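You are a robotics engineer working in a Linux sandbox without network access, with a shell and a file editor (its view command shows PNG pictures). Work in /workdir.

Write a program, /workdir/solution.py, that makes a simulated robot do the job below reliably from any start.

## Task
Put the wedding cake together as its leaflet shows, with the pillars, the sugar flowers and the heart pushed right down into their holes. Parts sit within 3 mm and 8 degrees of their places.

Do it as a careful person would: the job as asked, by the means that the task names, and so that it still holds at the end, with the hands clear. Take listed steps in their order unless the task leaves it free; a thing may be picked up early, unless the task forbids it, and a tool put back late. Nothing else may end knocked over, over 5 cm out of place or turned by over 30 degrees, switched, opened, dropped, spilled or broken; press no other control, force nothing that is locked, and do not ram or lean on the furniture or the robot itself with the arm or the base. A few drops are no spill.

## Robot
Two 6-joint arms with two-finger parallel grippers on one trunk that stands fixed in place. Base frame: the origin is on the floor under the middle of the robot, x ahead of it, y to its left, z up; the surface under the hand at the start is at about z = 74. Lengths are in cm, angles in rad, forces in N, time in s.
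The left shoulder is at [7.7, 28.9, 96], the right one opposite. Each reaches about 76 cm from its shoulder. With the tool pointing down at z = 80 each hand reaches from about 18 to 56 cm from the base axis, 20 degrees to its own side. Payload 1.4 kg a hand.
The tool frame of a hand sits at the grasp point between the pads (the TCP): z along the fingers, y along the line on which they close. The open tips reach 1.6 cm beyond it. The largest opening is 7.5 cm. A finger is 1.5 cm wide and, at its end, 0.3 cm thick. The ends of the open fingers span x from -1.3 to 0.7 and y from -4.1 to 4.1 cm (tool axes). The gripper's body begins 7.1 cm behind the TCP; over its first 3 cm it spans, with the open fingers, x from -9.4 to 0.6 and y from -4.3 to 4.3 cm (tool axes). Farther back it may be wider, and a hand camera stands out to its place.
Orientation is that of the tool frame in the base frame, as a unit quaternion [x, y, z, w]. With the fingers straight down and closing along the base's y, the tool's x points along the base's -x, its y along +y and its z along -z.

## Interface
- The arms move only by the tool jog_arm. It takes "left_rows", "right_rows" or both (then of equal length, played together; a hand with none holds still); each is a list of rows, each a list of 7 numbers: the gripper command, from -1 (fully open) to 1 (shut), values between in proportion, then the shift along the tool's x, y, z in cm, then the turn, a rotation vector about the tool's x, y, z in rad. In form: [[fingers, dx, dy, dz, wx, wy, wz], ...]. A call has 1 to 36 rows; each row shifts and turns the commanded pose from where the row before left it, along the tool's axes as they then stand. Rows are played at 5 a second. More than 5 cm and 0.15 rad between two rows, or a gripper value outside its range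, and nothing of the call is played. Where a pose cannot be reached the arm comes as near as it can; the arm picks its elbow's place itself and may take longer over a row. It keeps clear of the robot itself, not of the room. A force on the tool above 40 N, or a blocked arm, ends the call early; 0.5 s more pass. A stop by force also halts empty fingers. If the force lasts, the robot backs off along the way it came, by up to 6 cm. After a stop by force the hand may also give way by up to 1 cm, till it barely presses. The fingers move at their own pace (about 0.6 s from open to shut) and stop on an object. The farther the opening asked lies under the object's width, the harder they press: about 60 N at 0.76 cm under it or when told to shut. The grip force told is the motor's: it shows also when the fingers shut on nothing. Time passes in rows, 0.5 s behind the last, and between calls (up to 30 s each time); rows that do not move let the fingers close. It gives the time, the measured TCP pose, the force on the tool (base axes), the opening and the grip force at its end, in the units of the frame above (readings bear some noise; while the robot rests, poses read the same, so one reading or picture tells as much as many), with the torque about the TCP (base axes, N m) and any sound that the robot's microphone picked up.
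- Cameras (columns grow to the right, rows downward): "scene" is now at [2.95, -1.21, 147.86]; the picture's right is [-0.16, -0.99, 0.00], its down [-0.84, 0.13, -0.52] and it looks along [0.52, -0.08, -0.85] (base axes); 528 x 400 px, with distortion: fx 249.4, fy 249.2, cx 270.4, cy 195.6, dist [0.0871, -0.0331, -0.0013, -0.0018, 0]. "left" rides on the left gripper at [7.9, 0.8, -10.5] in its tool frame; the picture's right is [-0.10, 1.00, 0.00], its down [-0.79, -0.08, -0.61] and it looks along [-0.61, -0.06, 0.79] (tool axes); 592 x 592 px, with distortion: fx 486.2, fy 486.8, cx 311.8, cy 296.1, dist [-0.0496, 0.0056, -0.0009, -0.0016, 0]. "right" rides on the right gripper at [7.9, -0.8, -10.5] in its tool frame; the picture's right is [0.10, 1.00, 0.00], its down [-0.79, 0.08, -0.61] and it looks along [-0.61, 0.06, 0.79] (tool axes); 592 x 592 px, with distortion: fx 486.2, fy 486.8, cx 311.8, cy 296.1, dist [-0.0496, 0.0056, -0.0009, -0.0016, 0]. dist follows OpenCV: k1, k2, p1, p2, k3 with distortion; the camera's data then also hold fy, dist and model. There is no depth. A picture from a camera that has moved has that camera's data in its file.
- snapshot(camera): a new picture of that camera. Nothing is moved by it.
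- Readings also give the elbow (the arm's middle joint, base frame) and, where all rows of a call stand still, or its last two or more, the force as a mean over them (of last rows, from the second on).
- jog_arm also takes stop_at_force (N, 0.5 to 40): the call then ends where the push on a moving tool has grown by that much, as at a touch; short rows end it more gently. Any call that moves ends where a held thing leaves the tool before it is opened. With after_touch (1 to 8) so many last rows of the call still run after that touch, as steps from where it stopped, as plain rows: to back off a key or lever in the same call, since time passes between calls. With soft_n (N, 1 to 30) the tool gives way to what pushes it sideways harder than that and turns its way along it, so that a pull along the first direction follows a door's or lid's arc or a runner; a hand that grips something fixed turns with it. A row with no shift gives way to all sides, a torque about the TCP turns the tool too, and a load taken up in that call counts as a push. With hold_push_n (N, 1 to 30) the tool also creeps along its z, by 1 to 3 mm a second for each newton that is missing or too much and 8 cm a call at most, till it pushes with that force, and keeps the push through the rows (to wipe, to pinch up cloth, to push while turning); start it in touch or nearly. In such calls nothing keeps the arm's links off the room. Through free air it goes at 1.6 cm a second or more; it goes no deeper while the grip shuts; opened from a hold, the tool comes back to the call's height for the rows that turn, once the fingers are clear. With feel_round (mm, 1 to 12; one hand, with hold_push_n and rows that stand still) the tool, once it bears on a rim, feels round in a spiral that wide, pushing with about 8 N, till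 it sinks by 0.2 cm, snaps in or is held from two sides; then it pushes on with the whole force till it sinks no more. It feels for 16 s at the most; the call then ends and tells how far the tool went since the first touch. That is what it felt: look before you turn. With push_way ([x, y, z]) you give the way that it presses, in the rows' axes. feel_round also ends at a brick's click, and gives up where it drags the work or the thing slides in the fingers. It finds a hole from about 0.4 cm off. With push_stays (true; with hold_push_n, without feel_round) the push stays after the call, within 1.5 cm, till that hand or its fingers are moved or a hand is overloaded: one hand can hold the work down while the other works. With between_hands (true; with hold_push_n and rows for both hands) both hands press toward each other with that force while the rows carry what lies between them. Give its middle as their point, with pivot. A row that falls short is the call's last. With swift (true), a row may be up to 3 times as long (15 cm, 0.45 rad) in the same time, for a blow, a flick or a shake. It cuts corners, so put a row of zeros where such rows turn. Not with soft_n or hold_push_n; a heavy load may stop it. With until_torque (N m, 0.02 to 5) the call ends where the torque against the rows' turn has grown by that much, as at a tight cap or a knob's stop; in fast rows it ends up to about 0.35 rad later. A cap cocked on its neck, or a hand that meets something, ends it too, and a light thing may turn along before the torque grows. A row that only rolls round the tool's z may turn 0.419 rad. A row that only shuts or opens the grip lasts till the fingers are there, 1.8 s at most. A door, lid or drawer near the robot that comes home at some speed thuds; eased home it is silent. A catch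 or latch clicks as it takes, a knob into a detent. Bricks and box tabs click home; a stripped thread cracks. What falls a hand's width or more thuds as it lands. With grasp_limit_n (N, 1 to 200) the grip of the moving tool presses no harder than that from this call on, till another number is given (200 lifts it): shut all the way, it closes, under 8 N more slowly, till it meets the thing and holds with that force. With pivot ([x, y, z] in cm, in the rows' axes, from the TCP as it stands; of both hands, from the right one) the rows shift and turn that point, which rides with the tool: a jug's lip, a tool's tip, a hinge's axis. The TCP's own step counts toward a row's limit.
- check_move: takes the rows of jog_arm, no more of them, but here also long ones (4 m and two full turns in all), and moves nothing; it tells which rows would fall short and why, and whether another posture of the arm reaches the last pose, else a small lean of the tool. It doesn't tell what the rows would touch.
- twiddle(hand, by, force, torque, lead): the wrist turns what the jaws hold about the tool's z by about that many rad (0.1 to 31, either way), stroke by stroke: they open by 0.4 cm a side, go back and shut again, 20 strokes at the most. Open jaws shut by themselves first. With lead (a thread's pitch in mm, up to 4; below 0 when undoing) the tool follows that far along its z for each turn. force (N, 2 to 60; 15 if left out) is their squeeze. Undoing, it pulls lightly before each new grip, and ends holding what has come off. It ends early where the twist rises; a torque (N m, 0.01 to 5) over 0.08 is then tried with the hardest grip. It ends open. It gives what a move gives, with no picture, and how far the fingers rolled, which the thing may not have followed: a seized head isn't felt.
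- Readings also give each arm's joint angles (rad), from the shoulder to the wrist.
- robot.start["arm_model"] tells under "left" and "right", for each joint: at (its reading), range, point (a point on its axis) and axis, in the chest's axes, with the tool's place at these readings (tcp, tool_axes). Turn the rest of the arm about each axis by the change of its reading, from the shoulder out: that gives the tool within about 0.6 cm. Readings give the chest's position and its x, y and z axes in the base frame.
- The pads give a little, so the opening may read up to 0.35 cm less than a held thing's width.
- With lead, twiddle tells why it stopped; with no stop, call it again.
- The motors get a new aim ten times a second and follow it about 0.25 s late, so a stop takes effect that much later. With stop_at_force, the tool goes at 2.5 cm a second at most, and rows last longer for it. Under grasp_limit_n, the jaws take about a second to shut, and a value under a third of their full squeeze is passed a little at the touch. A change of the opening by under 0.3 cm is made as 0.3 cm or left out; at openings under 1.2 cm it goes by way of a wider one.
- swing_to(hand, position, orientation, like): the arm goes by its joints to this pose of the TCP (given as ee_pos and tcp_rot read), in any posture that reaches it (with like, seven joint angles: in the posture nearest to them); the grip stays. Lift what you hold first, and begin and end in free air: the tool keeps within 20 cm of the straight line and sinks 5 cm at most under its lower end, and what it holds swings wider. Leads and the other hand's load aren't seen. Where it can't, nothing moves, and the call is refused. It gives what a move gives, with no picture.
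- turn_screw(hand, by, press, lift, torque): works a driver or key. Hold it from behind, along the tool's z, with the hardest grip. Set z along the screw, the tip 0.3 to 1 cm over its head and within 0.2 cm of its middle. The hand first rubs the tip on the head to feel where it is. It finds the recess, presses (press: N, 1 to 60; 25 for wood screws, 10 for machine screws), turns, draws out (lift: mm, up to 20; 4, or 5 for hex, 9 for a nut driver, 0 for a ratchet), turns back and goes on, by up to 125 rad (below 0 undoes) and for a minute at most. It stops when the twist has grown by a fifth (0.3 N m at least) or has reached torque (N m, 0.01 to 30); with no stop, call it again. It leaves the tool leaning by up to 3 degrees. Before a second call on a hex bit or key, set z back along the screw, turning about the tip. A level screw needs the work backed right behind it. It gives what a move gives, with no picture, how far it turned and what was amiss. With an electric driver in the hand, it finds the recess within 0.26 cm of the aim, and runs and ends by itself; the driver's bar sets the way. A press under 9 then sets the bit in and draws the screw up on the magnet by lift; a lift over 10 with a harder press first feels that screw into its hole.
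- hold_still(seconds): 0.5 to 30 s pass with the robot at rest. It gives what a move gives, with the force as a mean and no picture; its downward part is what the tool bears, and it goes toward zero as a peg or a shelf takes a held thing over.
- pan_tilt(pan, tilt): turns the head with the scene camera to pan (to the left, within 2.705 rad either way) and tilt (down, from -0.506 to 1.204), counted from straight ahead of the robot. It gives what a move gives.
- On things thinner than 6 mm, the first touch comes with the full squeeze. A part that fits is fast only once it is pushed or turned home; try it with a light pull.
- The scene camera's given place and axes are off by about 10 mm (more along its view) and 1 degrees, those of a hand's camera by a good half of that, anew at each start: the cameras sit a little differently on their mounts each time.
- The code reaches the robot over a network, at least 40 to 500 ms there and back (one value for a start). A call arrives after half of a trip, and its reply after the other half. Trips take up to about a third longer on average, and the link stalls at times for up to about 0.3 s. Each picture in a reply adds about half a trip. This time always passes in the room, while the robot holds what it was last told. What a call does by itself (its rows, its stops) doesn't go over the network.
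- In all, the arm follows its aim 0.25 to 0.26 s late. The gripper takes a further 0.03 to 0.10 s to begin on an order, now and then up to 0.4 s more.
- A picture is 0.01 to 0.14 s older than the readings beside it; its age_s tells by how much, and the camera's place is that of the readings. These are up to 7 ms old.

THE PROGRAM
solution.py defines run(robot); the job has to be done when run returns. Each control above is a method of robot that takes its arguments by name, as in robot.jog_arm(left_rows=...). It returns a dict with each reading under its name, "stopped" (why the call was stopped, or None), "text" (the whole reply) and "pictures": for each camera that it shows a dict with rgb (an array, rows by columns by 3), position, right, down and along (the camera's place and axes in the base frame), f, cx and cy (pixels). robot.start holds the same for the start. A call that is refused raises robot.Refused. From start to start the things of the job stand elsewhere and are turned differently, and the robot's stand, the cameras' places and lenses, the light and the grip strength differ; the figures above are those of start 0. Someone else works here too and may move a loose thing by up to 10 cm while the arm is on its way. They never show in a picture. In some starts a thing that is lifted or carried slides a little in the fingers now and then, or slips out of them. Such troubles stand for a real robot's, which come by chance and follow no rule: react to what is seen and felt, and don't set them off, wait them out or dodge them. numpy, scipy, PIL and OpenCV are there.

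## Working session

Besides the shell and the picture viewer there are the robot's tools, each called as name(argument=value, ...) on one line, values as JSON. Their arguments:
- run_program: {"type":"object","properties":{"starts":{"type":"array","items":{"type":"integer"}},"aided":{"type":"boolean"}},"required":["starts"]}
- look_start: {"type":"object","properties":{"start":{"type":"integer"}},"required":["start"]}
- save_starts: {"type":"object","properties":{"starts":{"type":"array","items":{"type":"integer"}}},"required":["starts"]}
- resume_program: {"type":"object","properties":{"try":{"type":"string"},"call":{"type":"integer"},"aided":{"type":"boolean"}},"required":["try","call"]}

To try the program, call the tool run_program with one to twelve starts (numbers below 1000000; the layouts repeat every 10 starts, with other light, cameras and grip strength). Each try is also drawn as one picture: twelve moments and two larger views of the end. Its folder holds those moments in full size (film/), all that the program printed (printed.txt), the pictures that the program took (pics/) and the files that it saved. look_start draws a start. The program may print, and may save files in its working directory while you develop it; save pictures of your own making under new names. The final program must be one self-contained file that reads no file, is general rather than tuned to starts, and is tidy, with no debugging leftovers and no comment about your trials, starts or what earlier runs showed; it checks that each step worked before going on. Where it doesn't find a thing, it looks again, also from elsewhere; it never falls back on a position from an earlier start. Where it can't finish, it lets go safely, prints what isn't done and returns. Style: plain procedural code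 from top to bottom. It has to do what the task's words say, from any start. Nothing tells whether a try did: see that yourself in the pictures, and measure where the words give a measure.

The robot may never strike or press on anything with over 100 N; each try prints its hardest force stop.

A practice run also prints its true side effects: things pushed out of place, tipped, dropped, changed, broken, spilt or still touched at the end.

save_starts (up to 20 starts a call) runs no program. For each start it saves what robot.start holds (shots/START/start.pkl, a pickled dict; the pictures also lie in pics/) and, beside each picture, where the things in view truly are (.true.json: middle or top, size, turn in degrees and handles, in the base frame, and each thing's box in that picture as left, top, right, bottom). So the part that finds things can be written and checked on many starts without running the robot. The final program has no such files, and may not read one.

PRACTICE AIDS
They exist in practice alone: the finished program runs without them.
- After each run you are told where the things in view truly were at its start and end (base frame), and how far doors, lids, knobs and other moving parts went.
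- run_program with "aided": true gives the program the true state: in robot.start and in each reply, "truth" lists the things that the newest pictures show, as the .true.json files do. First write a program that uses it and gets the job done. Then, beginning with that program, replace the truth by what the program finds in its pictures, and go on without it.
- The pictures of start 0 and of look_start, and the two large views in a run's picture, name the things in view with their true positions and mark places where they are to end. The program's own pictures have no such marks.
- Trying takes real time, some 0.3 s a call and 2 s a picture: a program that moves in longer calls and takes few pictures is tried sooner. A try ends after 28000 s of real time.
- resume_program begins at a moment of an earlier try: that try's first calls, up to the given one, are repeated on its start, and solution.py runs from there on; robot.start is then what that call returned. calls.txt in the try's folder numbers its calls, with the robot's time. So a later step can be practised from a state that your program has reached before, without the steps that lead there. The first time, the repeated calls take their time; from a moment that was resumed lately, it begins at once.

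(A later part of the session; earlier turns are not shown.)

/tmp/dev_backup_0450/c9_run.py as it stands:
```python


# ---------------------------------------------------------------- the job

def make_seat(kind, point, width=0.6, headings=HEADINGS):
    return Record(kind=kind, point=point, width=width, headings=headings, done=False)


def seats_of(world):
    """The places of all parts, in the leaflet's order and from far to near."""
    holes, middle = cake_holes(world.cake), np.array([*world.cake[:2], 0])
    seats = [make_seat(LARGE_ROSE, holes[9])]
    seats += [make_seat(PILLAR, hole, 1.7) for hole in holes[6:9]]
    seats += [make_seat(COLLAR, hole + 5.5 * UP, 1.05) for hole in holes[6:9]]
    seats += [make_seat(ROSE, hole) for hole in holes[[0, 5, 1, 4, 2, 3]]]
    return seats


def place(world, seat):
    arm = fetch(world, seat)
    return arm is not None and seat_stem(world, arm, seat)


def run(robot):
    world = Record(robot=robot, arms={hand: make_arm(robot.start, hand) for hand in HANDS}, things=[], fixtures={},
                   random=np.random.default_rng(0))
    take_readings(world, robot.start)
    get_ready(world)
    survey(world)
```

```bash
cd /workdir; cat > dev/st <<'E'
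#!/bin/bash
# st RUN STEP [exclude regex] [max lines]
awk -v n=$2 '/=== CHECKPOINT/{f=($3==n)} f' /workdir/runs/$1/log.txt | grep -Ev "${3:-^    sight|^    turn|^  watch|^FETCH|quality|holes}" | cut -c1-${W:-150} | head -${4:-40}
E
chmod +x dev/st; X='^    sight|^    turn|^  watch|^FETCH|quality|holes|   aim|last look|plan|over'; dev/st 052_start63 13 "$X"; dev/st 052_start63 14 "$X"; dev/st 052_start63 18 "$X" 16; dev/st 052_start66 13 "$X"; dev/st 052_start66 14 '^    turn|^FETCH' 34
```

```text
=== CHECKPOINT 13 call 807 t 1345.10 cpu 106.53
  inspect left (middle tier [50.33 17.65 73.97] [.00 .00 1.00] 0.00 0.84) was [50.30 17.83 77.98] (T [-.23 -.08 -.02] tilt 0 yaw -71.00)
  yaw 19.13
  at grip [-.05 -.08 -.01] [1.10 .30 .20]
  pinch 1.15/5.8 1.10/2.8 1.09/2.9 1.08/2.5 0.92/18.2 0.88/16.9
  pinch 0.90/27.7 0.82/23.5
  pinch 0.94/16.9 0.89/4.0 0.90/5.3 0.90/5.3 0.90/5.1 0.90/5.1 0.90/4.7
  lifted gap 0.90 5.20 lean 0.52 pinch [-.20 .00 1.05] (T [-.07 -.05 -.17] tilt 1 yaw -72.00)
   sunk [-.07 .14 -.32] [-4.40 2.20 -2.50] 0.90 (T [.90 1.20 1.05] tilt 9 yaw -88.00)
  TRY 0 [.18 .56 -.01] out 0.90 t 1440.50
   sunk [-.23 .31 -.88] [1.90 -1.00 -2.90] 0.90 (T [.70 1.20 .45] tilt 9 yaw -89.00)
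   preload [-.12 .56 -1.01] [5.30 -4.80 4.40] 0.90 (T [.70 1.30 .45] tilt 9 yaw -90.00)
   caged [-.34 .03 -.96] [-.30 -.70 .30] 1.42 (T [.50 .90 .35] tilt 6 yaw -90.00)
   (level [-.02 .02 1.00]) [-.84 -.93 -.76] [.80 -.30 -.30] 1.40 (T [.30 .50 .15] tilt 0 yaw -91.00)
  TRY 1 [-.60 -.51 -.45] IN 1.40 t 1493.00
  SITS None (T [.30 .50 .15] tilt 0 yaw -91.00)
  SITS [-.02 .28 .15] (T [.30 .50 .15] tilt 0 yaw -91.00)
RESULT 13 middle tier True
=== CHECKPOINT 14 call 910 t 1508.60 cpu 116.75
  inspect right (top tier [31.73 24.20 74.05] [.00 .00 1.00] 0.00 0.75) was [32.40 24.11 76.57] (T [.27 -.43 -.05] tilt 0 yaw -147.00)
  at grip [-.03 -.01 .08] [.10 -.60 -.70]
  lifted gap 4.82 2.50 lean 0.70 pinch [-.10 .00 1.09] (T [.06 -.50 -.39] tilt 1 yaw -147.00)
  sunk [.06 .11 .12] [-2.00 -1.40 -1.00] (T [.20 .80 .10] tilt 0 yaw 174.00)
  TRY 0 [.06 .11 .12] IN 4.82 t 1574.00
!! jog_arm 1578.00 None ['heard: thud']
  SITS None (T [-3.60 17.70 -19.40] tilt 0 yaw 132.00)
  SITS [-.38 -.58 -.60] (T [-3.60 17.70 -19.40] tilt 0 yaw 132.00)
  SITS [-.17 -.42 1.02] (T [-3.60 17.70 -19.40] tilt 0 yaw 132.00)
  SITS None T?
  SITS [-.25 -.29 -.29] T?
RESULT 14 top tier True
=== CHECKPOINT 18 call 1249 t 2156.50 cpu 154.50
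  inspect right (heart [43.83 -33.80 75.65] [.00 .00 1.00] -0.05 0.82) was [43.97 -33.81 79.73] (T [.07 .27 -.05] tilt 0 yaw -90.00)
  at grip [.04 .03 -.08] [-1.20 -.20 .80]
  lifted gap 4.07 25.70 lean 0.52 pinch [-.15 -.00 .91] (T [.09 .30 .09] tilt 2 yaw -90.00)
  probe [-.08 -.04 -1.47] [4.00 2.80 1.40] (T [.13 -.09 .07] tilt 1 yaw -88.00)
  push [-.01 .02 -.78] [1.30 .90 .60] 4.07 (T [.20 .00 -.70] tilt 1 yaw -88.00)
  TRY 0 [-.01 .02 -2.38] IN 4.07 t 2235.50
!! jog_arm 2239.40 None ['heard: thud, thud']
  SITS None (T [-98.90 58.20 -98.10] tilt 109 yaw -69.00)
  SITS None (T [-109.20 64.00 -99.30] tilt 95 yaw 165.00)
  SITS None (T [-109.20 64.00 -99.30] tilt 95 yaw 165.00)
  SITS None T?
  SITS None T?
  SITS None T?
  SITS None T?
  TAKE BACK
=== CHECKPOINT 13 call 1125 t 1950.70 cpu 136.56
  inspect left (middle tier [62.61 28.74 74.01] [.00 .00 1.00] 0.00 0.83) was [62.21 28.75 77.95] (T [.02 -.18 -.06] tilt 0 yaw -179.00)
  yaw 31.40
  at grip [-.10 -.01 -.13] [-2.50 .90 -1.80]
  pinch 0.88/30.5
  pinch 0.88/17.8
  pinch 0.91/20.9 0.75/5.0 0.81/7.4 0.81/7.8 0.81/7.7 0.81/7.6 0.81/7.6
  lifted gap 0.81 7.60 lean 0.52 pinch [-.17 .00 1.04] (T [.12 .04 -.50] tilt 1 yaw -179.00)
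  TRY 0 [.42 .38 1.43] out 0.81 t 2054.70
   sunk [-.13 .05 -.85] [-2.00 -.20 -5.30] 0.81 (T [.60 1.20 .45] tilt 9 yaw 154.00)
   preload [-.12 .48 -1.08] [-.10 -1.70 -3.60] 0.81 (T [.60 1.40 .45] tilt 9 yaw 153.00)
   caged [-.37 .06 -.98] [-1.10 -1.80 -.80] 1.40 (T [.60 1.00 .15] tilt 6 yaw 151.00)
   (level [.19 -.08 .98]) [-.81 -1.18 -.60] [-1.60 1.30 -1.00] 1.40 (T [.40 .40 .05] tilt 0 yaw 151.00)
  TRY 1 [-.51 -.66 -.31] IN 1.40 t 2106.70
  SITS [.20 .14 .18] (T [.40 .40 .05] tilt 0 yaw 151.00)
RESULT 13 middle tier True
=== CHECKPOINT 14 call 1218 t 2110.90 cpu 145.49
  inspect left (top tier [49.37 24.80 74.05] [.00 .00 1.00] 0.00 0.88) was [49.48 24.69 76.58] (T [.07 -.24 -.05] tilt 0 yaw 62.00)
  plan 4.37 0 left t 2133.20
  last look [.02 -.01 .03] 0.94 1.00
  last look [-.04 -.02 -.05] 0.95 1.00
  at grip [.10 -.01 .10] [-.70 -.30 1.30]
  lifted gap 4.58 5.70 lean 0.52 pinch [.04 -.00 1.04] (T [.12 -.22 -.04] tilt 0 yaw 62.00)
  over (2.20 -29.78) t 2159.00
    sight l [-.08 .00 -.08] -0.49 moved [-.05 .02 -.08] tip [.16 .02 1.89] axis [-.00 .00 1.00]
  watch ([.55 .78 -.30] 27.29 1.92) t 2165.70
    sight r None 0.41 moved [.74 -.36 .73] tip [.84 -.32 2.51] axis [.00 -.00 1.00]
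  watch ([.95 .01 -.32] 30.63 1.44) t 2170.50
    sight r None 0.41 moved [.07 -.54 .30] tip [.50 -.81 2.74] axis [.03 -.02 1.00]
  watch ([.04 .94 -.34] 27.56 1.59) t 2177.20
    sight r None 0.40 moved [-.39 .19 .74] tip [.22 -.87 3.01] axis [-.00 -.04 1.00]
   aim 0 miss [.30 -.91 1.61] twist [-.04 .00 -.00] doubt 0.25 (T [-.21 .77 -1.40] tilt 1 yaw 42.00)
    sight l [-.06 .12 -.08] -0.55 moved [-1.18 -.81 -.80] tip [.01 -.10 1.16] axis [.05 -.10 .99]
    sight r None 0.29 moved [.46 .28 1.02] tip [.30 .05 1.60] axis [-.06 -.06 1.00]
  watch ([.85 .52 -.12] 22.13 0.67) t 2189.30
    sight r [.03 -.06 -.04] -0.55 moved [-.10 .17 .00] tip [.31 .04 1.62] axis [-.06 -.06 1.00]
  watch ([-.24 .94 -.23] 26.73 0.28) t 2196.50
    sight r [.74 .43 .18] 0.28 moved [1.18 .28 -.40] tip [1.29 .92 1.19] axis [-.05 -.03 1.00]
   aim 1 miss [1.31 .91 .00] twist [-.03 .05 -.00] doubt 0.29 (T [-1.16 -.34 -1.18] tilt 5 yaw 38.00)
  TRY 0 [1.29 .92 1.19] out 3.90 t 2196.50
  PUT FAILED True 3.90
  follow cake [-.08 -.16 .00] 0.18 3
  follow cake [.16 .00 .04] 0.18 3
  follow cake [-.08 .00 .00] 0.17 3
  follow cake [1.28 .96 .00] 0.16 3
  FIND AGAIN top tier [48.56 7.04 101.12] 1
  candidates ((top tier [55.48 12.65 77.77] 0.20) (top tier [38.71 6.93 77.80] 0.20))
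  candidates ((top tier [73.70 14.81 76.60] 0.28) (top tier [74.32 28.32 76.62] 0.27))
  inspect left (top tier [38.44 8.78 75.22] [.00 .00 1.00] 0.00 0.27) was [39.71 7.73 77.79] T?
  FIND AGAIN top tier [39.71 7.73 77.79] 1
```

```bash
cd /workdir; ls dev; wc -l dev/c*_*.py; ls -d 05* 2>/dev/null | head -30; ls
```

```text
c15_parts.py
c1_kin.py
c2_move.py
c3_cal.py
c4_plan.py
c55_see.py
c5_grasp.py
c6_start.py
c7_aim.py
c85_seat.py
c8_fetch.py
c9_run.py
e30.py
e31.py
e32.py
e33.py
e34.py
e35.py
e36.py
e37.py
e38.py
e39.py
e40.py
e_tier.py
ed.py
ins.py
layouts.pkl
lg
mk10.py
mock.py
o
off.py
old
sm
st
t_fl.py
t_tr.py
x_dev.py
z_end.py
   101 dev/c15_parts.py
   158 dev/c1_kin.py
   195 dev/c2_move.py
   121 dev/c3_cal.py
   195 dev/c4_plan.py
   273 dev/c55_see.py
   101 dev/c5_grasp.py
   158 dev/c6_start.py
   176 dev/c7_aim.py
   325 dev/c85_seat.py
   228 dev/c8_fetch.py
    61 dev/c9_run.py
  2092 total
__pycache__
dev
mk
mont.py
pics
runs
shots
solution.py
start0
v
```

```bash
cd /workdir; cat dev/c85_seat.py
```

```text
# ---------------------------------------------------------------- aiming a held part at its seat

HOVER = 1.1


def carried(world, arm, foot, axis):
    """The tool's pose in which its load has this foot and axis, and the yaw of its seat if that matters."""
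    thing = held(arm)
    period = 2 * np.pi / thing.kind.turns
    off = (thing.yaw - world.cake[2] + period / 2) % period - period / 2
    rot = tipped_to(axis) @ turn(2, thing.yaw - off * (period > 1)) @ arm.load.frame.T
    return foot - rot @ arm.load.foot, rot


def in_the_open(world, point, eyes):
    """How widely the lines of sight from these places to the point pass the parts on the cake."""
    way = point + unit(eyes - point)[..., None, :] * np.arange(1.0, 16, 0.5)[:, None]
    return distance_to(solids_of(world, [thing for thing in world.things if thing.seated]), way).min(-1)


def come_over(world, arm, seat):
    """Bring the held part upright over its seat. Tells whether it got there."""
    load = arm.load
    rots = turn(2, world.cake[2] + np.linspace(0, 2 * np.pi, load.kind.turns, endpoint=False)) @ load.frame.T
    hover = seat.point + 1.5 * UP
    scores = seat_scores(world, arm, seat, load.foot, rots) \
        + 0.6 * np.clip(in_the_open(world, hover, hover + rots @ (arm.cam_pos - load.foot)) - 0.8, -1, 0)
    park(world, other_arm(world, arm))
    best = travel_to_best(world, arm, joints_for(arm, seat.point + 2.4 * UP - rots @ load.foot, rots), scores)
    say('  over', best is not None and (scores[best], np.degrees(np.arctan2(*rots[best, 1::-1, 2]))), 't', world.reply['time_s'])  #D
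    load.known, load.anchored, world.watching = np.eye(3), False, False
    return best is not None and holds(arm)


def in_picture(arm, q, points):
    """The share of the points that the arm's camera shows, clear of its fingers, in each of these postures."""
    pos, rot = true_pose(arm, q)
    local = ((points - pos[:, None]) @ rot - arm.cam_pos) @ arm.cam_rot
    x, y = np.abs(local[..., 0] / local[..., 2]), local[..., 1] / local[..., 2]
    return ((x < 0.52) & (y > -0.55) & ((y < -0.17) | (x < 0.18) & (y < 0.15))).mean(1)


def watch(world, arm, seat):
    """Bring the other hand's camera to where it best adds to what is known of the load's place."""
    watcher, (height, radius) = other_arm(world, arm), seat.kind.edge[-1]
    watcher.grip = -1.0
    target = seat.point + 0.5 * UP
    q, rays, distances = viewpoints(world, watcher, target, 18 + radius, 34 + radius)
    doubt = np.einsum("ni,ij,nj->n", rays, arm.load.known, rays) ** -0.5
    points = np.vstack([seat.marks, seat.point + turned((HOVER, radius), (HOVER + height, radius))])
    room = np.minimum(open_view(world, watcher, target, rays), open_view(world, watcher, target + UP, rays) + 0.3)
    scores = np.interp(room, (-2, 0.45, 1.3), (-12, 2, 3)) - 0.07 * distances + 0.5 * ease_of(q) \
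        - 3 * np.abs(rays[:, 2] + seat.steepness) - np.log(doubt / doubt.min(initial=9)) + 4 * in_picture(watcher, q, points) - 3
    middles, radii = arm_balls(arm, arm.q, arm.gap)
    in_the_way = between_arms(arm_balls(watcher, q, 7.5), (middles - (seat.travel + 2) * UP, radii)) < 5.5
    behind = target + rays * (TABLE_Z + 1 - target[2] - HOVER) / rays[:, 2:] + HOVER * UP
    scores -= 4 * in_the_way + (distance_to(world.fixtures["leaflet"], behind) < 0.9)
    for ray in arm.load.rays:
        scores -= 1.5 * np.exp(-(norm(rays - ray) / 0.4) ** 2)
    best = travel_to_best(world, watcher, q, scores)
    say('  watch', best is not None and (rays[best], distances[best], scores[best]), 't', world.reply['time_s'])  #D
    world.watching, world.view_shift = best is not None, None
    arm.load.rays += [rays[best]] if world.watching else []


def blur(load, by):
    """The load's place has become less sure by so much."""
    load.known = np.linalg.inv(np.linalg.inv(load.known) + by ** 2 * np.eye(3))


def doubt_of(load):
    return np.linalg.eigvalsh(np.linalg.inv(load.known)[:2, :2])[1] ** 0.5


def learn(arm, ways, amounts, errors):
    """Take in that the load's foot lies by these amounts farther along these directions than was thought."""
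    ways = ways / errors[:, None]
    arm.load.known = arm.load.known + ways.T @ ways
    arm.load.foot = arm.load.foot + np.linalg.solve(arm.load.known, ways.T @ (amounts / errors)) @ arm.rot


def hides(thing, view, point):
    """Whether the thing's lower end comes between the camera and the point."""
    height, radius = thing.kind.edge[-1]
    local = (point + np.outer(np.arange(0, 15, 0.2), unit(view.pos - point)) - thing.foot) @ frame_of(thing)
    return ((norm(local[:, :2]) < radius) & (local[:, 2] > thing.kind.edge[0][0] - 0.15) & (local[:, 2] < height)).any()


def sight(world, arm, eye, seat, reach):
    """Measure the held part against the holes at its seat in one picture. Gives how far off it was thought to be."""
    load, thing = arm.load, held(arm)
    if eye is arm and load.kind not in TIERS and in_the_open(world, thing.foot + 0.4 * UP, arm.pos + arm.rot @ arm.cam_pos) < 0.3:
        say('    sight hidden')  #D
        return 0.0
    view = look(world, eye)
    if eye is arm and load.kind is MIDDLE_TIER:
        off = tier_turn(thing, [view])
        keep(view, 'yaw', thing=dev_thing(thing), squash=thing.squash); say('    turn', off and np.degrees(off), 'yaw', np.degrees(thing.yaw + (off or 0)), dev_truth(world, thing))  #D
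        load.frame = load.frame @ turn(2, off or 0.0)
        return 0.0
    error = None if eye is arm else world.view_shift
    if error is None:
        error = hole_shift(view, [mark for mark in seat.marks if not hides(thing, view, mark)], seat.width, 0.9)
    if error is not None:
        view.pos, load.anchored = view.pos + error, True
        if eye is not arm:
            world.view_shift = error
    shift, axis, clarity = (trace_ribbon if load.kind in TIERS else trace)(view, thing, reach)
    keep(view, 'sight', guess=dev_thing(thing), squash=thing.squash, fit=(thing.foot + shift, axis), marks=seat.marks, width=seat.width, reach=reach, anchored=error is not None)  #D
    if clarity > 0.1 and (error is not None or reach > 0.9):
        ray = unit(thing.foot - view.pos)
        side = unit(np.cross(axis, ray))
        ways = np.array([side, np.cross(ray, side)])
        learn(arm, ways, ways @ shift, np.array([0.03, 0.05 + 0.03 * load.kind.edge[-1][1]]) + 0.22 * (error is None))
        share = 0.5 if eye is arm and reach < 0.9 else 0.8
        load.frame = rotation(share * np.cross(thing.axis, axis) @ arm.rot) @ load.frame
    say('    sight', eye.name[0], error, float(clarity), 'moved', shift, 'tip', held(arm).foot - seat.point, 'axis', held(arm).axis)  #D
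    return norm(held(arm).foot - thing.foot)


def measure(world, arm, seat, reach, viewpoints_left):
    """Measure the held part with both hands' cameras, from further viewpoints while it is in doubt. Gives the last correction."""
    correction = sight(world, arm, arm, seat, reach)
    for moves in range(viewpoints_left + 1):
        if moves or not world.watching:
            watch(world, arm, seat)
        if world.watching:
            correction = sight(world, arm, other_arm(world, arm), seat, reach)
        if doubt_of(arm.load) < 0.1:
            break
    return correction


def sinking_way(arm):
    """Where the load's foot goes for each cm that it rises when only the shoulder turns."""
    lever = levers(arm, arm.load.foot)[:, 1]
    return lever / lever[2]


def sink(world, arm, z, press):
    """Lower the load's foot to this height and press on a little, by the shoulder alone so that it keeps its aim."""
    lead = (arm.trail * strain(arm, arm.q))[1]
    for extra in (0.0, 0.4):
        depth = held(arm).foot[2] - z + press + extra
        step = -depth / levers(arm, arm.load.foot)[2, 1]
        shares = np.append(np.linspace(0, 1, int(abs(depth) / 0.55) + 3)[1:], [1, 1])
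        play(world, arm, arm.q + np.outer(np.append(step * shares + lead, step), np.eye(6)[1]))
        if held(arm).foot[2] < z + 0.12:
            break


def aim(world, arm, seat, landing, axis):
    """Hold the part so that it will sink to this place with this axis. Tells whether it is known to be there."""
    load, correction = arm.load, 0.0
    slide(world, arm, *carried(world, arm, landing + (HOVER + 0.6) * sinking_way(arm), axis), 0.25)
    blur(load, 0.2)
    for step in range(8):
        correction = measure(world, arm, seat, 1.0 if doubt_of(load) > 0.3 or correction > 0.6 else 0.5, 2 if step < 3 else 0)
        foot = held(arm).foot
        goal = landing + sinking_way(arm) * np.clip(foot[2] - landing[2], HOVER - 0.3, HOVER + 0.3)
        pos, rot = carried(world, arm, goal, axis)
        twist = rotvec(rot @ arm.rot.T)
        say('   aim', step, 'miss', foot - goal, 'twist', twist, 'doubt', doubt_of(load), dev_truth(world, held(arm)))  #D
        if not holds(arm) or step and not load.anchored:
            return False
        if norm(twist[:2]) > 0.2 and clearance(world, arm, joints_for(arm, pos, rot), arm.gap) < 0.3:
            return False
        if step < 4 and norm(twist / [0.06, 0.06, 0.008 * load.kind.turns]) > 1:
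            slide(world, arm, pos, rot, 0.25)
            blur(load, 0.12 + 0.5 * norm(twist))
        elif norm(foot - goal) < 0.08 + 0.01 * step and correction < 0.3:
            break
        else:
            nudge(world, arm, load.foot, landing + sinking_way(arm) * HOVER, 0.05, 0.25, 3)
            blur(load, 0.04 + correction / 2)
    return doubt_of(load) < 0.3 and norm(foot - goal) < 0.3


# ---------------------------------------------------------------- putting a part in its seat

def lower(world, arm, foot):
    slide(world, arm, foot - arm.rot @ arm.load.foot, arm.rot, 0.15, touching=True)


def push_home(world, arm, seat):
    """Push the part down, harder each time, till it is as deep as it should be."""
    bottom = seat.point - seat.travel * UP
    for beyond in (0.5,) if seat.kind is COLLAR else (0.5, 1.2, 2.5):
        lower(world, arm, bottom - beyond * UP)
        say('  push', held(arm).foot - bottom, arm.force, arm.gap, dev_truth(world, make_thing(seat.kind, bottom)))  #D
        if held(arm).foot[2] < bottom[2] + 0.2:
            break


def fit_stem(world, arm, seat, point):
    """Put a stem or a pillar into its hole. Tells whether it went in."""
    if not aim(world, arm, seat, point, UP):
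        return False
    sink(world, arm, point[2], 0.45)
    lower(world, arm, point - 1.3 * UP)
    say('  probe', held(arm).foot - seat.point, arm.force, dev_truth(world, held(arm)))  #D
    if held(arm).foot[2] > point[2] - 0.6:
        return False
    push_home(world, arm, seat)
    return True


def fit_collar(world, arm, seat, point):
    """Hook a collar's low edge beside the pillar's top, swing it against the pillar and tip it down over it."""
    low = arm.side * unit(levers(arm, arm.load.foot)[:, 0])
    slanted = unit(UP + 0.25 * low)
    if not aim(world, arm, seat, point + 0.3 * low - 0.07 * unit(arm.rot[:, 2] * [1, 1, 0]), slanted):
        return False
    sink(world, arm, point[2] - 0.1, 0.35)
    say('  sunk', held(arm).foot - seat.point, dev_truth(world, make_thing(COLLAR, seat.point)))  #D
    lever, lead = levers(arm, arm.load.foot), arm.trail * strain(arm, arm.q)
    swing, drop = -arm.side * (0.9 / norm(lever[:, 0]) + lead[0]), -0.6 / lever[2, 1] + lead[1]
    shares = np.clip(np.arange(1, 10)[:, None] / [4, 3] - [0, 1.5], 0, 1)
    play(world, arm, arm.q + shares * [swing, drop] @ np.eye(2, 6))
    glide(world, arm, [joints_for(arm, *carried(world, arm, point - push * low - depth * UP, axis))
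                       for push, depth, axis in ((0.4, 0.7, slanted), (0.3, 1.1, UP), (0.0, 1.3, UP))], 0.15, touching=True)
    say('  tipped', held(arm).foot - seat.point, arm.force, dev_truth(world, held(arm)))  #D
    if held(arm).foot[2] > point[2] - 0.6:
        return False
    push_home(world, arm, seat)
    return True


def fit_middle_tier(world, arm, seat, point):
    """Slant the tier and put two pegs into their pillars, then let it tip level between loosened fingers."""
    low = max(unit(BUD_HOLES * [1, 1, 0]) @ turn(2, world.cake[2]).T, key=lambda way: abs(way @ arm.rot[:, 1]))
    slanted = unit(UP + 0.17 * low)
    landing = point + 2.3 * (low - norm(held(arm).squash @ arm.rot[:, 1]) * tipped_to(slanted) @ low)
    if not aim(world, arm, seat, landing, slanted):
        return False
    T = lambda s: (keep(look(world, other_arm(world, arm)), 'tier'), say('  ', s, held(arm).foot - landing, arm.force, arm.gap, dev_truth(world, make_thing(MIDDLE_TIER, seat.point - UP))))  #D
    sink(world, arm, landing[2] - 0.65, 0.15)
    T('sunk')  #D
    if held(arm).foot[2] > landing[2] - 0.4:
        return False
    pos, rot, arm.weight = arm.pos, arm.rot, 0.0
    leaning_on = arm.q + joints_for(arm, pos + low, rot) - joints_for(arm, pos, rot)
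    play(world, arm, [leaning_on])
    T('preload')  #D
    arm.grip = 1 - 1.45 / 3.75
    play(world, arm, [leaning_on] * 14)
    T('caged')  #D
    for way in (1.4, 2.0, 2.6):
        slide(world, arm, pos - way * low, rot, 0.15, touching=True)
        view = look(world, other_arm(world, arm))
        view.pos = view.pos + (0 if world.view_shift is None else world.view_shift)
        axis = trace_ribbon(view, make_thing(MIDDLE_TIER, seat.point - 0.9 * UP), 1.2)[1]
        T(('level', axis))  #D
        if axis @ low < 0.05:
            break
    return True


def fit_top_tier(world, arm, seat, point):
    """Rest the top tier's hole lightly on the dowel, down which it slides by itself."""
    if not aim(world, arm, seat, point, UP):
        return False
    sink(world, arm, point[2], 0.25)
    keep(look(world, other_arm(world, arm)), 'tier'); say('  sunk', held(arm).foot - seat.point, arm.force, dev_truth(world, make_thing(TOP_TIER, seat.point)))  #D
    return True


def shows_in_place(view, thing, slack):
    """Whether the picture shows the part upright in its place, at most so much too high."""
    if thing.kind.holes:
        holes, width = thing.foot + thing.kind.holes[0] @ frame_of(thing).T, thing.kind.holes[1]
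        errors = [hole_shift(view, [hole], width, 1.2) for hole in holes]
        level = all(error is not None for error in errors) and np.ptp(errors, axis=0)[2] < 0.35
        say('  holes', errors)  #D
        shift = -np.mean(errors, 0) if level else None
    else:
        shift, quality, _ = match(view, thing, 1.2)
        say('  quality', quality, _)  #D
        shift = shift if quality > 0.25 else None
    keep(view, 'sits', thing=dev_thing(thing)); say('  SITS', shift, dev_truth(DEV, thing))  #D
    return shift is not None and shift[2] < slack and norm(shift) < 0.9


def sits(world, arm, thing):
    """Whether the part is seen to be down in its place: by the other hand's camera, or else from further sides."""
    watcher = other_arm(world, arm)
    if world.watching and world.view_shift is not None:
        view = look(world, watcher)
        view.pos = view.pos + world.view_shift
        if shows_in_place(view, thing, 0.3):
            return True
    arm.grip = -1.0
    return any(shows_in_place(view, thing, 0.4) for eye in (watcher, arm, watcher)
               for view in look_round(world, eye, grip_point(thing), 20 + thing.kind.spot[1], 2, thing, 0.4))


def put(world, arm, seat):
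    """Put the held part in its seat, trying a little to the side if it won't go. Tells whether it sits there."""
    kind = seat.kind
    fit = {COLLAR.name: fit_collar, MIDDLE_TIER.name: fit_middle_tier, TOP_TIER.name: fit_top_tier}.get(kind.name, fit_stem)
    if not come_over(world, arm, seat):
        return False
    for attempt in range(7):
        entered = fit(world, arm, seat, seat.point + ring(0.1 * attempt ** 0.5 * (attempt > 1), [137.5 * attempt])[0])
        say('  TRY', attempt, held(arm).foot - seat.point, 'IN' if entered else 'out', arm.gap, 't', world.reply['time_s'])  #D
        if entered:
            left, rot = held(arm), arm.rot
            let_go(world, arm, 2.5 if kind is MIDDLE_TIER else 1.0)
            thing = make_thing(kind, seat.point - kind.depth * UP, UP, world.cake[2])
            world.things.append(thing)
            thing.seated = sits(world, arm, thing)
            if thing.seated:
                return True
            forget(world, thing)
            say('  TAKE BACK')  #D
            if not (grip(world, arm, left, rot, in_sight=False) and come_over(world, arm, seat)):
                return False
        elif not (holds(arm) and arm.load.anchored) or held(arm).axis[2] < 0.95 and not come_over(world, arm, seat):
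            return False
        else:
            world.watching = False
        blur(arm.load, 0.4)
    return False
```

```bash
cd /workdir; cat dev/c8_fetch.py; cat dev/c9_run.py
```

```text
# ---------------------------------------------------------------- fetching a part

def forget(world, thing):
    world.things = [other for other in world.things if other is not thing]


def loose(world, kind):
    return [thing for thing in world.things if thing.kind is kind and not thing.seated]


def look_round(world, arm, target, distance, count, without=None, steepness=0.8):
    """Pictures of the target from sides that differ as much as they can."""
    park(world, other_arm(world, arm))
    q, rays, distances = viewpoints(world, arm, target, distance, distance + 12)
    scores = 2 * np.minimum(open_view(world, arm, target, rays, without), 0.8) - 0.07 * distances + 0.5 * ease_of(q) \
        - 2 * np.abs(rays[:, 2] + steepness) + 3
    views = []
    while len(views) < count:
        best = travel_to_best(world, arm, q, scores - 0.2 * norm(q - arm.q))
        if best is None:
            break
        views.append(look(world, arm))
        scores -= 3 * np.exp(-(norm(rays - rays[best]) / 0.55) ** 2)
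    return views


def inspect(world, arm, thing):
    """Look closely at how a part lies. Gives it as it is now, or None if it isn't there."""
    arm.grip = -1.0
    views = look_round(world, arm, middle_of(thing), 18 + 1.5 * thing.kind.spot[1], 3, thing)
    forget(world, thing)
    seen = fit_thing(world, make_thing(thing.kind, thing.foot, thing.axis, thing.yaw), views, 2.0) if views else None
    for v in views: keep(v, 'inspect', thing=dev_thing(seen))  #D
    say('  inspect', arm.name, dev_thing(seen), 'was', middle_of(thing), dev_truth(world, seen))  #D
    if not seen or seen.quality < 0.3 or any(overlap(seen, other) for other in world.things):
        world.refuted.append(thing)
        return None
    if seen.kind is MIDDLE_TIER:
        seen.yaw = tier_turn(make_thing(MIDDLE_TIER, seen.foot), views)
        say('  yaw', seen.yaw and np.degrees(seen.yaw))  #D
        if seen.yaw is None:
            return None
    world.things.append(seen)
    return seen


def holds(arm):
    """Whether the fingers are stopped at about the width of their load."""
    least, most = arm.load.widths
    return max(least - 0.4, 0.2) < arm.gap < 1.15 * most + 0.3


def let_go(world, arm, extra=1.0):
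    """Ease off, open the fingers a little and draw back along them."""
    arm.load, arm.weight = None, 0.0
    play(world, arm, [arm.q])
    set_opening(world, arm, arm.gap + extra)
    slide(world, arm, arm.pos - 4.5 * arm.rot[:, 2], arm.rot, 0.35)


def pinch_dowel(world, arm):
    """Shut the fingers on the middle tier's dowel: hard enough to carry it, but so that the cake keeps no dent.

    A short run-up makes the first touch light, and the fingers open again at once if they press too hard.
    """
    for needed in (5.3, 5.0, 4.7, 4.4, 4.0, 3.5, 2.5):
        set_opening(world, arm, 1.78)
        wait(world, 1.0)
        set_opening(world, arm, 0, grasp_limit_n=MIDDLE_TIER.squeeze + 2 * world.slips)
        forces = [0.0, arm.squeeze]
        log = ['%.2f/%.1f' % (arm.gap, arm.squeeze)]  #D
        while len(forces) < 8 and not (arm.squeeze > 13 and (arm.gap < 0.9 or forces[-2] > 13)):
            wait(world, 0.5)
            forces.append(arm.squeeze)
            log.append('%.2f/%.1f' % (arm.gap, arm.squeeze))  #D
        say('  pinch', *log)  #D
        if arm.squeeze < 13 and np.mean(forces[-2:]) > needed + 0.8 * world.slips:
            return
    set_opening(world, arm, 2.6)


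def reach_for(world, arm, thing, rot, in_sight):
    """Bring the open fingers round the part, correcting by the hand's own camera. Tells whether they are there."""
    tried = any(norm(place - grip_point(thing)) < 1 for place, _ in arm.failed)
    for back in (2.0, 0.0):
        if in_sight:
            view = look(world, arm)
            shift, quality, _ = match(view, thing, 1.0)
            if quality < (0.08 if tried else 0.25) and back:
                keep(view, 'last', thing=dev_thing(thing)); say('  last look FAILS', shift, quality, _)  #D
                return False
            shift = tier_shift(view, thing) if thing.kind is MIDDLE_TIER else shift * (quality > 0.25)
            keep(view, 'last', thing=dev_thing(thing)); say('  last look', shift, quality, _)  #D
            thing.foot = thing.foot + shift
        slide(world, arm, grip_point(thing) - rot @ PINCH - back * rot[:, 2], rot, 0.25)
    miss = nudge(world, arm, PINCH, grip_point(thing), 0.12, 0.15, 4)
    say('  at grip', -miss, arm.force)  #D
    if norm(miss) > 0.6:
        let_go(world, arm, 0)
    return norm(miss) <= 0.6


def grip(world, arm, thing, rot, in_sight=True):
    """Take the part and lift it clear. Tells whether the hand holds it."""
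    kind = thing.kind
    arm.grip = 1 - open_gap(thing) / 3.75
    if not (park(world, other_arm(world, arm))
            and travel(world, arm, joints_for(arm, grip_point(thing) - rot @ PINCH - 4.5 * rot[:, 2], rot))
            and reach_for(world, arm, thing, rot, in_sight)):
        say('  not reached')  #D
        return False
    if kind is MIDDLE_TIER:
        pinch_dowel(world, arm)
    else:
        set_opening(world, arm, 0, grasp_limit_n=kind.squeeze)
        wait(world, 1.5 if kind in TIERS else 0.5)
    frame = rot.T @ frame_of(thing)
    pinch = (grip_point(thing) - arm.pos) @ arm.rot * [1, 0, 1]
    arm.load = Record(kind=kind, foot=pinch - thing.grip * frame[:, 2], frame=frame, widths=thing.widths, rays=[])
    if holds(arm):
        arm.weight = kind.weight
        top, rot = arm.pos + lift_for(world, thing) * UP, arm.rot
        slide(world, arm, top + 0.5 * UP, rot, 0.25)
        if arm.pos[2] < top[2] - 0.5:
            slide(world, arm, top + 1.5 * UP, rot, 0.25)
    keep(look(world, arm), 'lifted'); say('  lifted gap', arm.gap, arm.squeeze, 'lean', np.arctan2(-frame[0, 2], -frame[2, 2]), 'pinch', pinch, dev_truth(world, held(arm)))  #D
    if holds(arm):
        forget(world, thing)
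        return True
    world.slips += kind is MIDDLE_TIER and arm.weight > 0 and world.slips < 2
    let_go(world, arm, open_gap(thing) - arm.gap)
    return False


def free_spots(world, room):
    """Places on the table with so much room round them, spread over it."""
    points = grid_around(*world.cake[:2], 24, 55)[::3, ::3].reshape(-1, 3) + TABLE_Z * UP
    inside = np.array([cv2.pointPolygonTest(world.table, tuple(point[:2]), True) for point in points])
    solids = [(*solid[:-1], 999) for solid in solids_of(world, world.things)]
    spare = np.minimum(distance_to(solids, points + 200 * UP), inside - 1) - room
    scores = np.where(spare > 0, np.minimum(spare, 2.5) - 0.1 * norm(points[:, :2] - [32, 0]), -99)
    spots = []
    while len(spots) < 10 and scores.max() > -99:
        spots.append(points[scores.argmax()])
        scores[norm(points - spots[-1]) < 7] = -99
    return spots


def lay_down(world, arm, merits):
    """Put the held part on the table so that it can be taken anew, in a better way."""
    load, kind = arm.load, arm.load.kind
    headings, leans = (a.ravel() for a in np.meshgrid(HEADINGS[::2], np.radians(np.arange(-50, 66, 5.0))))
    rest = np.pi / 2 if kind in (HEART, PILLAR) else LYING * (kind in FLOWERS)
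    rots = leaning(headings, leans) if rest else turn(2, HEADINGS) @ load.frame.T
    axes, width = rots @ load.frame[:, 2], load.widths[1]
    tilts = np.arccos(axes[:, 2].clip(-1, 1))
    points = np.vstack([points for _, points in kind.looks] + [0 * UP]) - kind.middle * UP
    heights = 0.15 - np.array([(points @ tipped_to(axis)[2]).min() for axis in axes])
    middle, options = load.foot + kind.middle * load.frame[:, 2], []
    for spot in free_spots(world, kind.spot[1] + 1.8):
        pos = spot + heights[:, None] * UP - rots @ middle
        steps = ((0, 0, width + 1.5), (3, 0, width), (0, 4.5, width + 1.5))
        scores = 0.3 * rate(world, arm, pos, rots, steps) - 3 * np.abs(tilts - rest + 0.1 * (kind in FLOWERS))
        scores[rate(world, arm, pos, rots, steps) < 0.8] = -99
        for _ in range(6 if rest else 1):
            best = scores.argmax()
            if scores[best] < -50:
                break
            way = unit(axes[best] * [1, 1, 0])
            thing = posed(make_thing(kind, spot), np.sin(rest) * way + np.cos(rest) * UP, np.arctan2(way[1], way[0]))
            thing.foot[2] += resting_height(world, thing) - middle_of(thing)[2]
            options.append((scores[best] + max(best_grasp(world, thing, merits).score, -2), thing, pos[best], rots[best]))
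            scores[unit(axes * [1, 1, 0]) @ way > 0.8] = -99
    if options:
        scores, things, pos, rots = zip(*options)
        best = travel_to_best(world, arm, joints_for(arm, np.array(pos) + 3 * UP, np.array(rots)), np.array(scores) - max(scores))
        if best is not None:
            slide(world, arm, pos[best] + 0.5 * UP, rots[best], 0.3)
            nudge(world, arm, 0 * UP, pos[best], 0.4, 0.12, 3)
            say('  lay down', dev_thing(things[best]), 'score', scores[best], 'tilt', np.degrees(np.arccos((rots[best] @ load.frame)[2, 2])), 'n', len(options), arm.pos - pos[best])  #D
            let_go(world, arm, 1.5)
            world.things.append(things[best])
            return
    say('  NO LAY DOWN', len(options))  #D
    let_go(world, arm)


def plan_fetch(world, things, merits):
    """The best grip on any of these parts: one that leads to the seat (`direct`), or else one for laying it down anew."""
    for rank, planner in enumerate((lambda world, thing: best_grasp(world, thing, merits), grasp_to_lay_down, grasp_in_corner)):
        plan = max((planner(world, thing) for thing in things), key=lambda plan: plan.score)
        plan.direct, plan.rank = rank == 0, rank
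        if plan.score > 0:
            break
    return plan


def fetch(world, seat):
    """Get a part for the seat into a hand that can put it there. Gives that arm, or None."""
    kind, merits = seat.kind, seat_merits(world, seat)
    say('FETCH', kind.name, seat.point, {h: m.max(1).round(1) for h, m in merits.items()})  #D
    for _ in range(10):
        things = loose(world, kind)
        if not things:
            find_again(world, kind)
            continue
        plan = plan_fetch(world, [thing for thing in things if thing.foot[2] > CAKE_TOP - 1] or things, merits)
        arm = plan.arm if plan.score > -4 else world.arms[HANDS[int(plan.thing.foot[1] < 0)]]
        thing, rank = inspect(world, arm, plan.thing), plan.rank
        if not thing:
            find_again(world, kind, middle_of(plan.thing))
            continue
        plan = plan_fetch(world, [thing], merits)
        if plan.rank > rank and plan_fetch(world, loose(world, kind), merits).rank < plan.rank:
            continue
        say('  plan', plan.score, plan.rank, plan.score > -4 and plan.arm.name + str(plan.rank or '') + 's' * (plan.grip == 1), 't', world.reply['time_s'])  #D
        if plan.score > -4:
            thing.grip, thing.widths = plan.grip, plan.widths
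            if grip(world, plan.arm, thing, plan.rot):
                if plan.direct:
                    return plan.arm
                lay_down(world, plan.arm, merits)
            else:
                plan.arm.failed.append((grip_point(thing), plan.rot))
            thing.grip, thing.widths = kind.grip, kind.widths
    return None


# ---------------------------------------------------------------- the job

def make_seat(kind, point, marks=None, width=0.6, steepness=0.45):
    """A place for a part: where its foot goes in, and the holes by which that place is recognised."""
    return Record(kind=kind, point=point, marks=np.array([point]) if marks is None else marks, width=width,
                  steepness=steepness, travel={COLLAR.name: 3.0, TOP_TIER.name: 0.3}.get(kind.name, kind.depth))


def seats_of(world):
    """The places of all parts, in the leaflet's order and from far to near."""
    holes, middle = cake_holes(world.cake), np.array([*world.cake[:2], 0])
    bores = holes[6:9] + (PILLAR_TOP - CAKE_TOP) * UP
    bud_holes = middle + MIDDLE_TOP * UP + BUD_HOLES * [1, 1, 0] @ turn(2, world.cake[2]).T
    return [make_seat(LARGE_ROSE, holes[9]),
            *[make_seat(PILLAR, hole, width=1.7) for hole in holes[6:9]],
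            *[make_seat(COLLAR, bore, width=1.05, steepness=0.4) for bore in bores],
            *[make_seat(ROSE, hole) for hole in holes[[0, 5, 1, 4, 2, 3]]],
            make_seat(MIDDLE_TIER, middle + PILLAR_TOP * UP, bores, 1.05, 0.22),
            make_seat(TOP_TIER, middle + DOWEL_TOP * UP, bud_holes, steepness=0.35),
            *[make_seat(BUD, hole) for hole in bud_holes],
            make_seat(HEART, middle + SUMMIT * UP)]


def place(world, number):
    """Fill a seat, starting over where something goes wrong. Tells whether its part is seen to sit in it."""
    for _ in range(4):
        seat = seats_of(world)[number]
        arm = fetch(world, seat)
        if arm is None:
            break
        if put(world, arm, seat):
            return True
        last_place = arm.pos
        say('  PUT FAILED', bool(arm.load), arm.gap)  #D
        if arm.load and holds(arm):
            slide(world, arm, arm.pos + 2.5 * UP, arm.rot, 0.25)
            lay_down(world, arm, seat_merits(world, seat))
        arm.load, arm.weight, arm.grip = None, 0.0, -1.0
        follow_cake(world)
        find_again(world, seat.kind, last_place)
    return False


def run(robot):
    world = Record(robot=robot, arms={hand: make_arm(robot.start, hand) for hand in HANDS}, things=[], fixtures={},
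                   refuted=[], slips=0, random=np.random.default_rng(0))
    take_readings(world, robot.start)
    if not get_ready(world):
        print("Nothing is done: the bottom tier was not found.")
        return
    survey(world)
    names = [seat.kind.name for seat in seats_of(world)]
    done = 0
    while done < len(names) and place(world, done):
        done += 1
    for arm in world.arms.values():
        arm.grip = -1.0
        park(world, arm)
    print("Not put in place: " + ", ".join(names[done:]) + "." if done < len(names) else "The cake is put together.")
```

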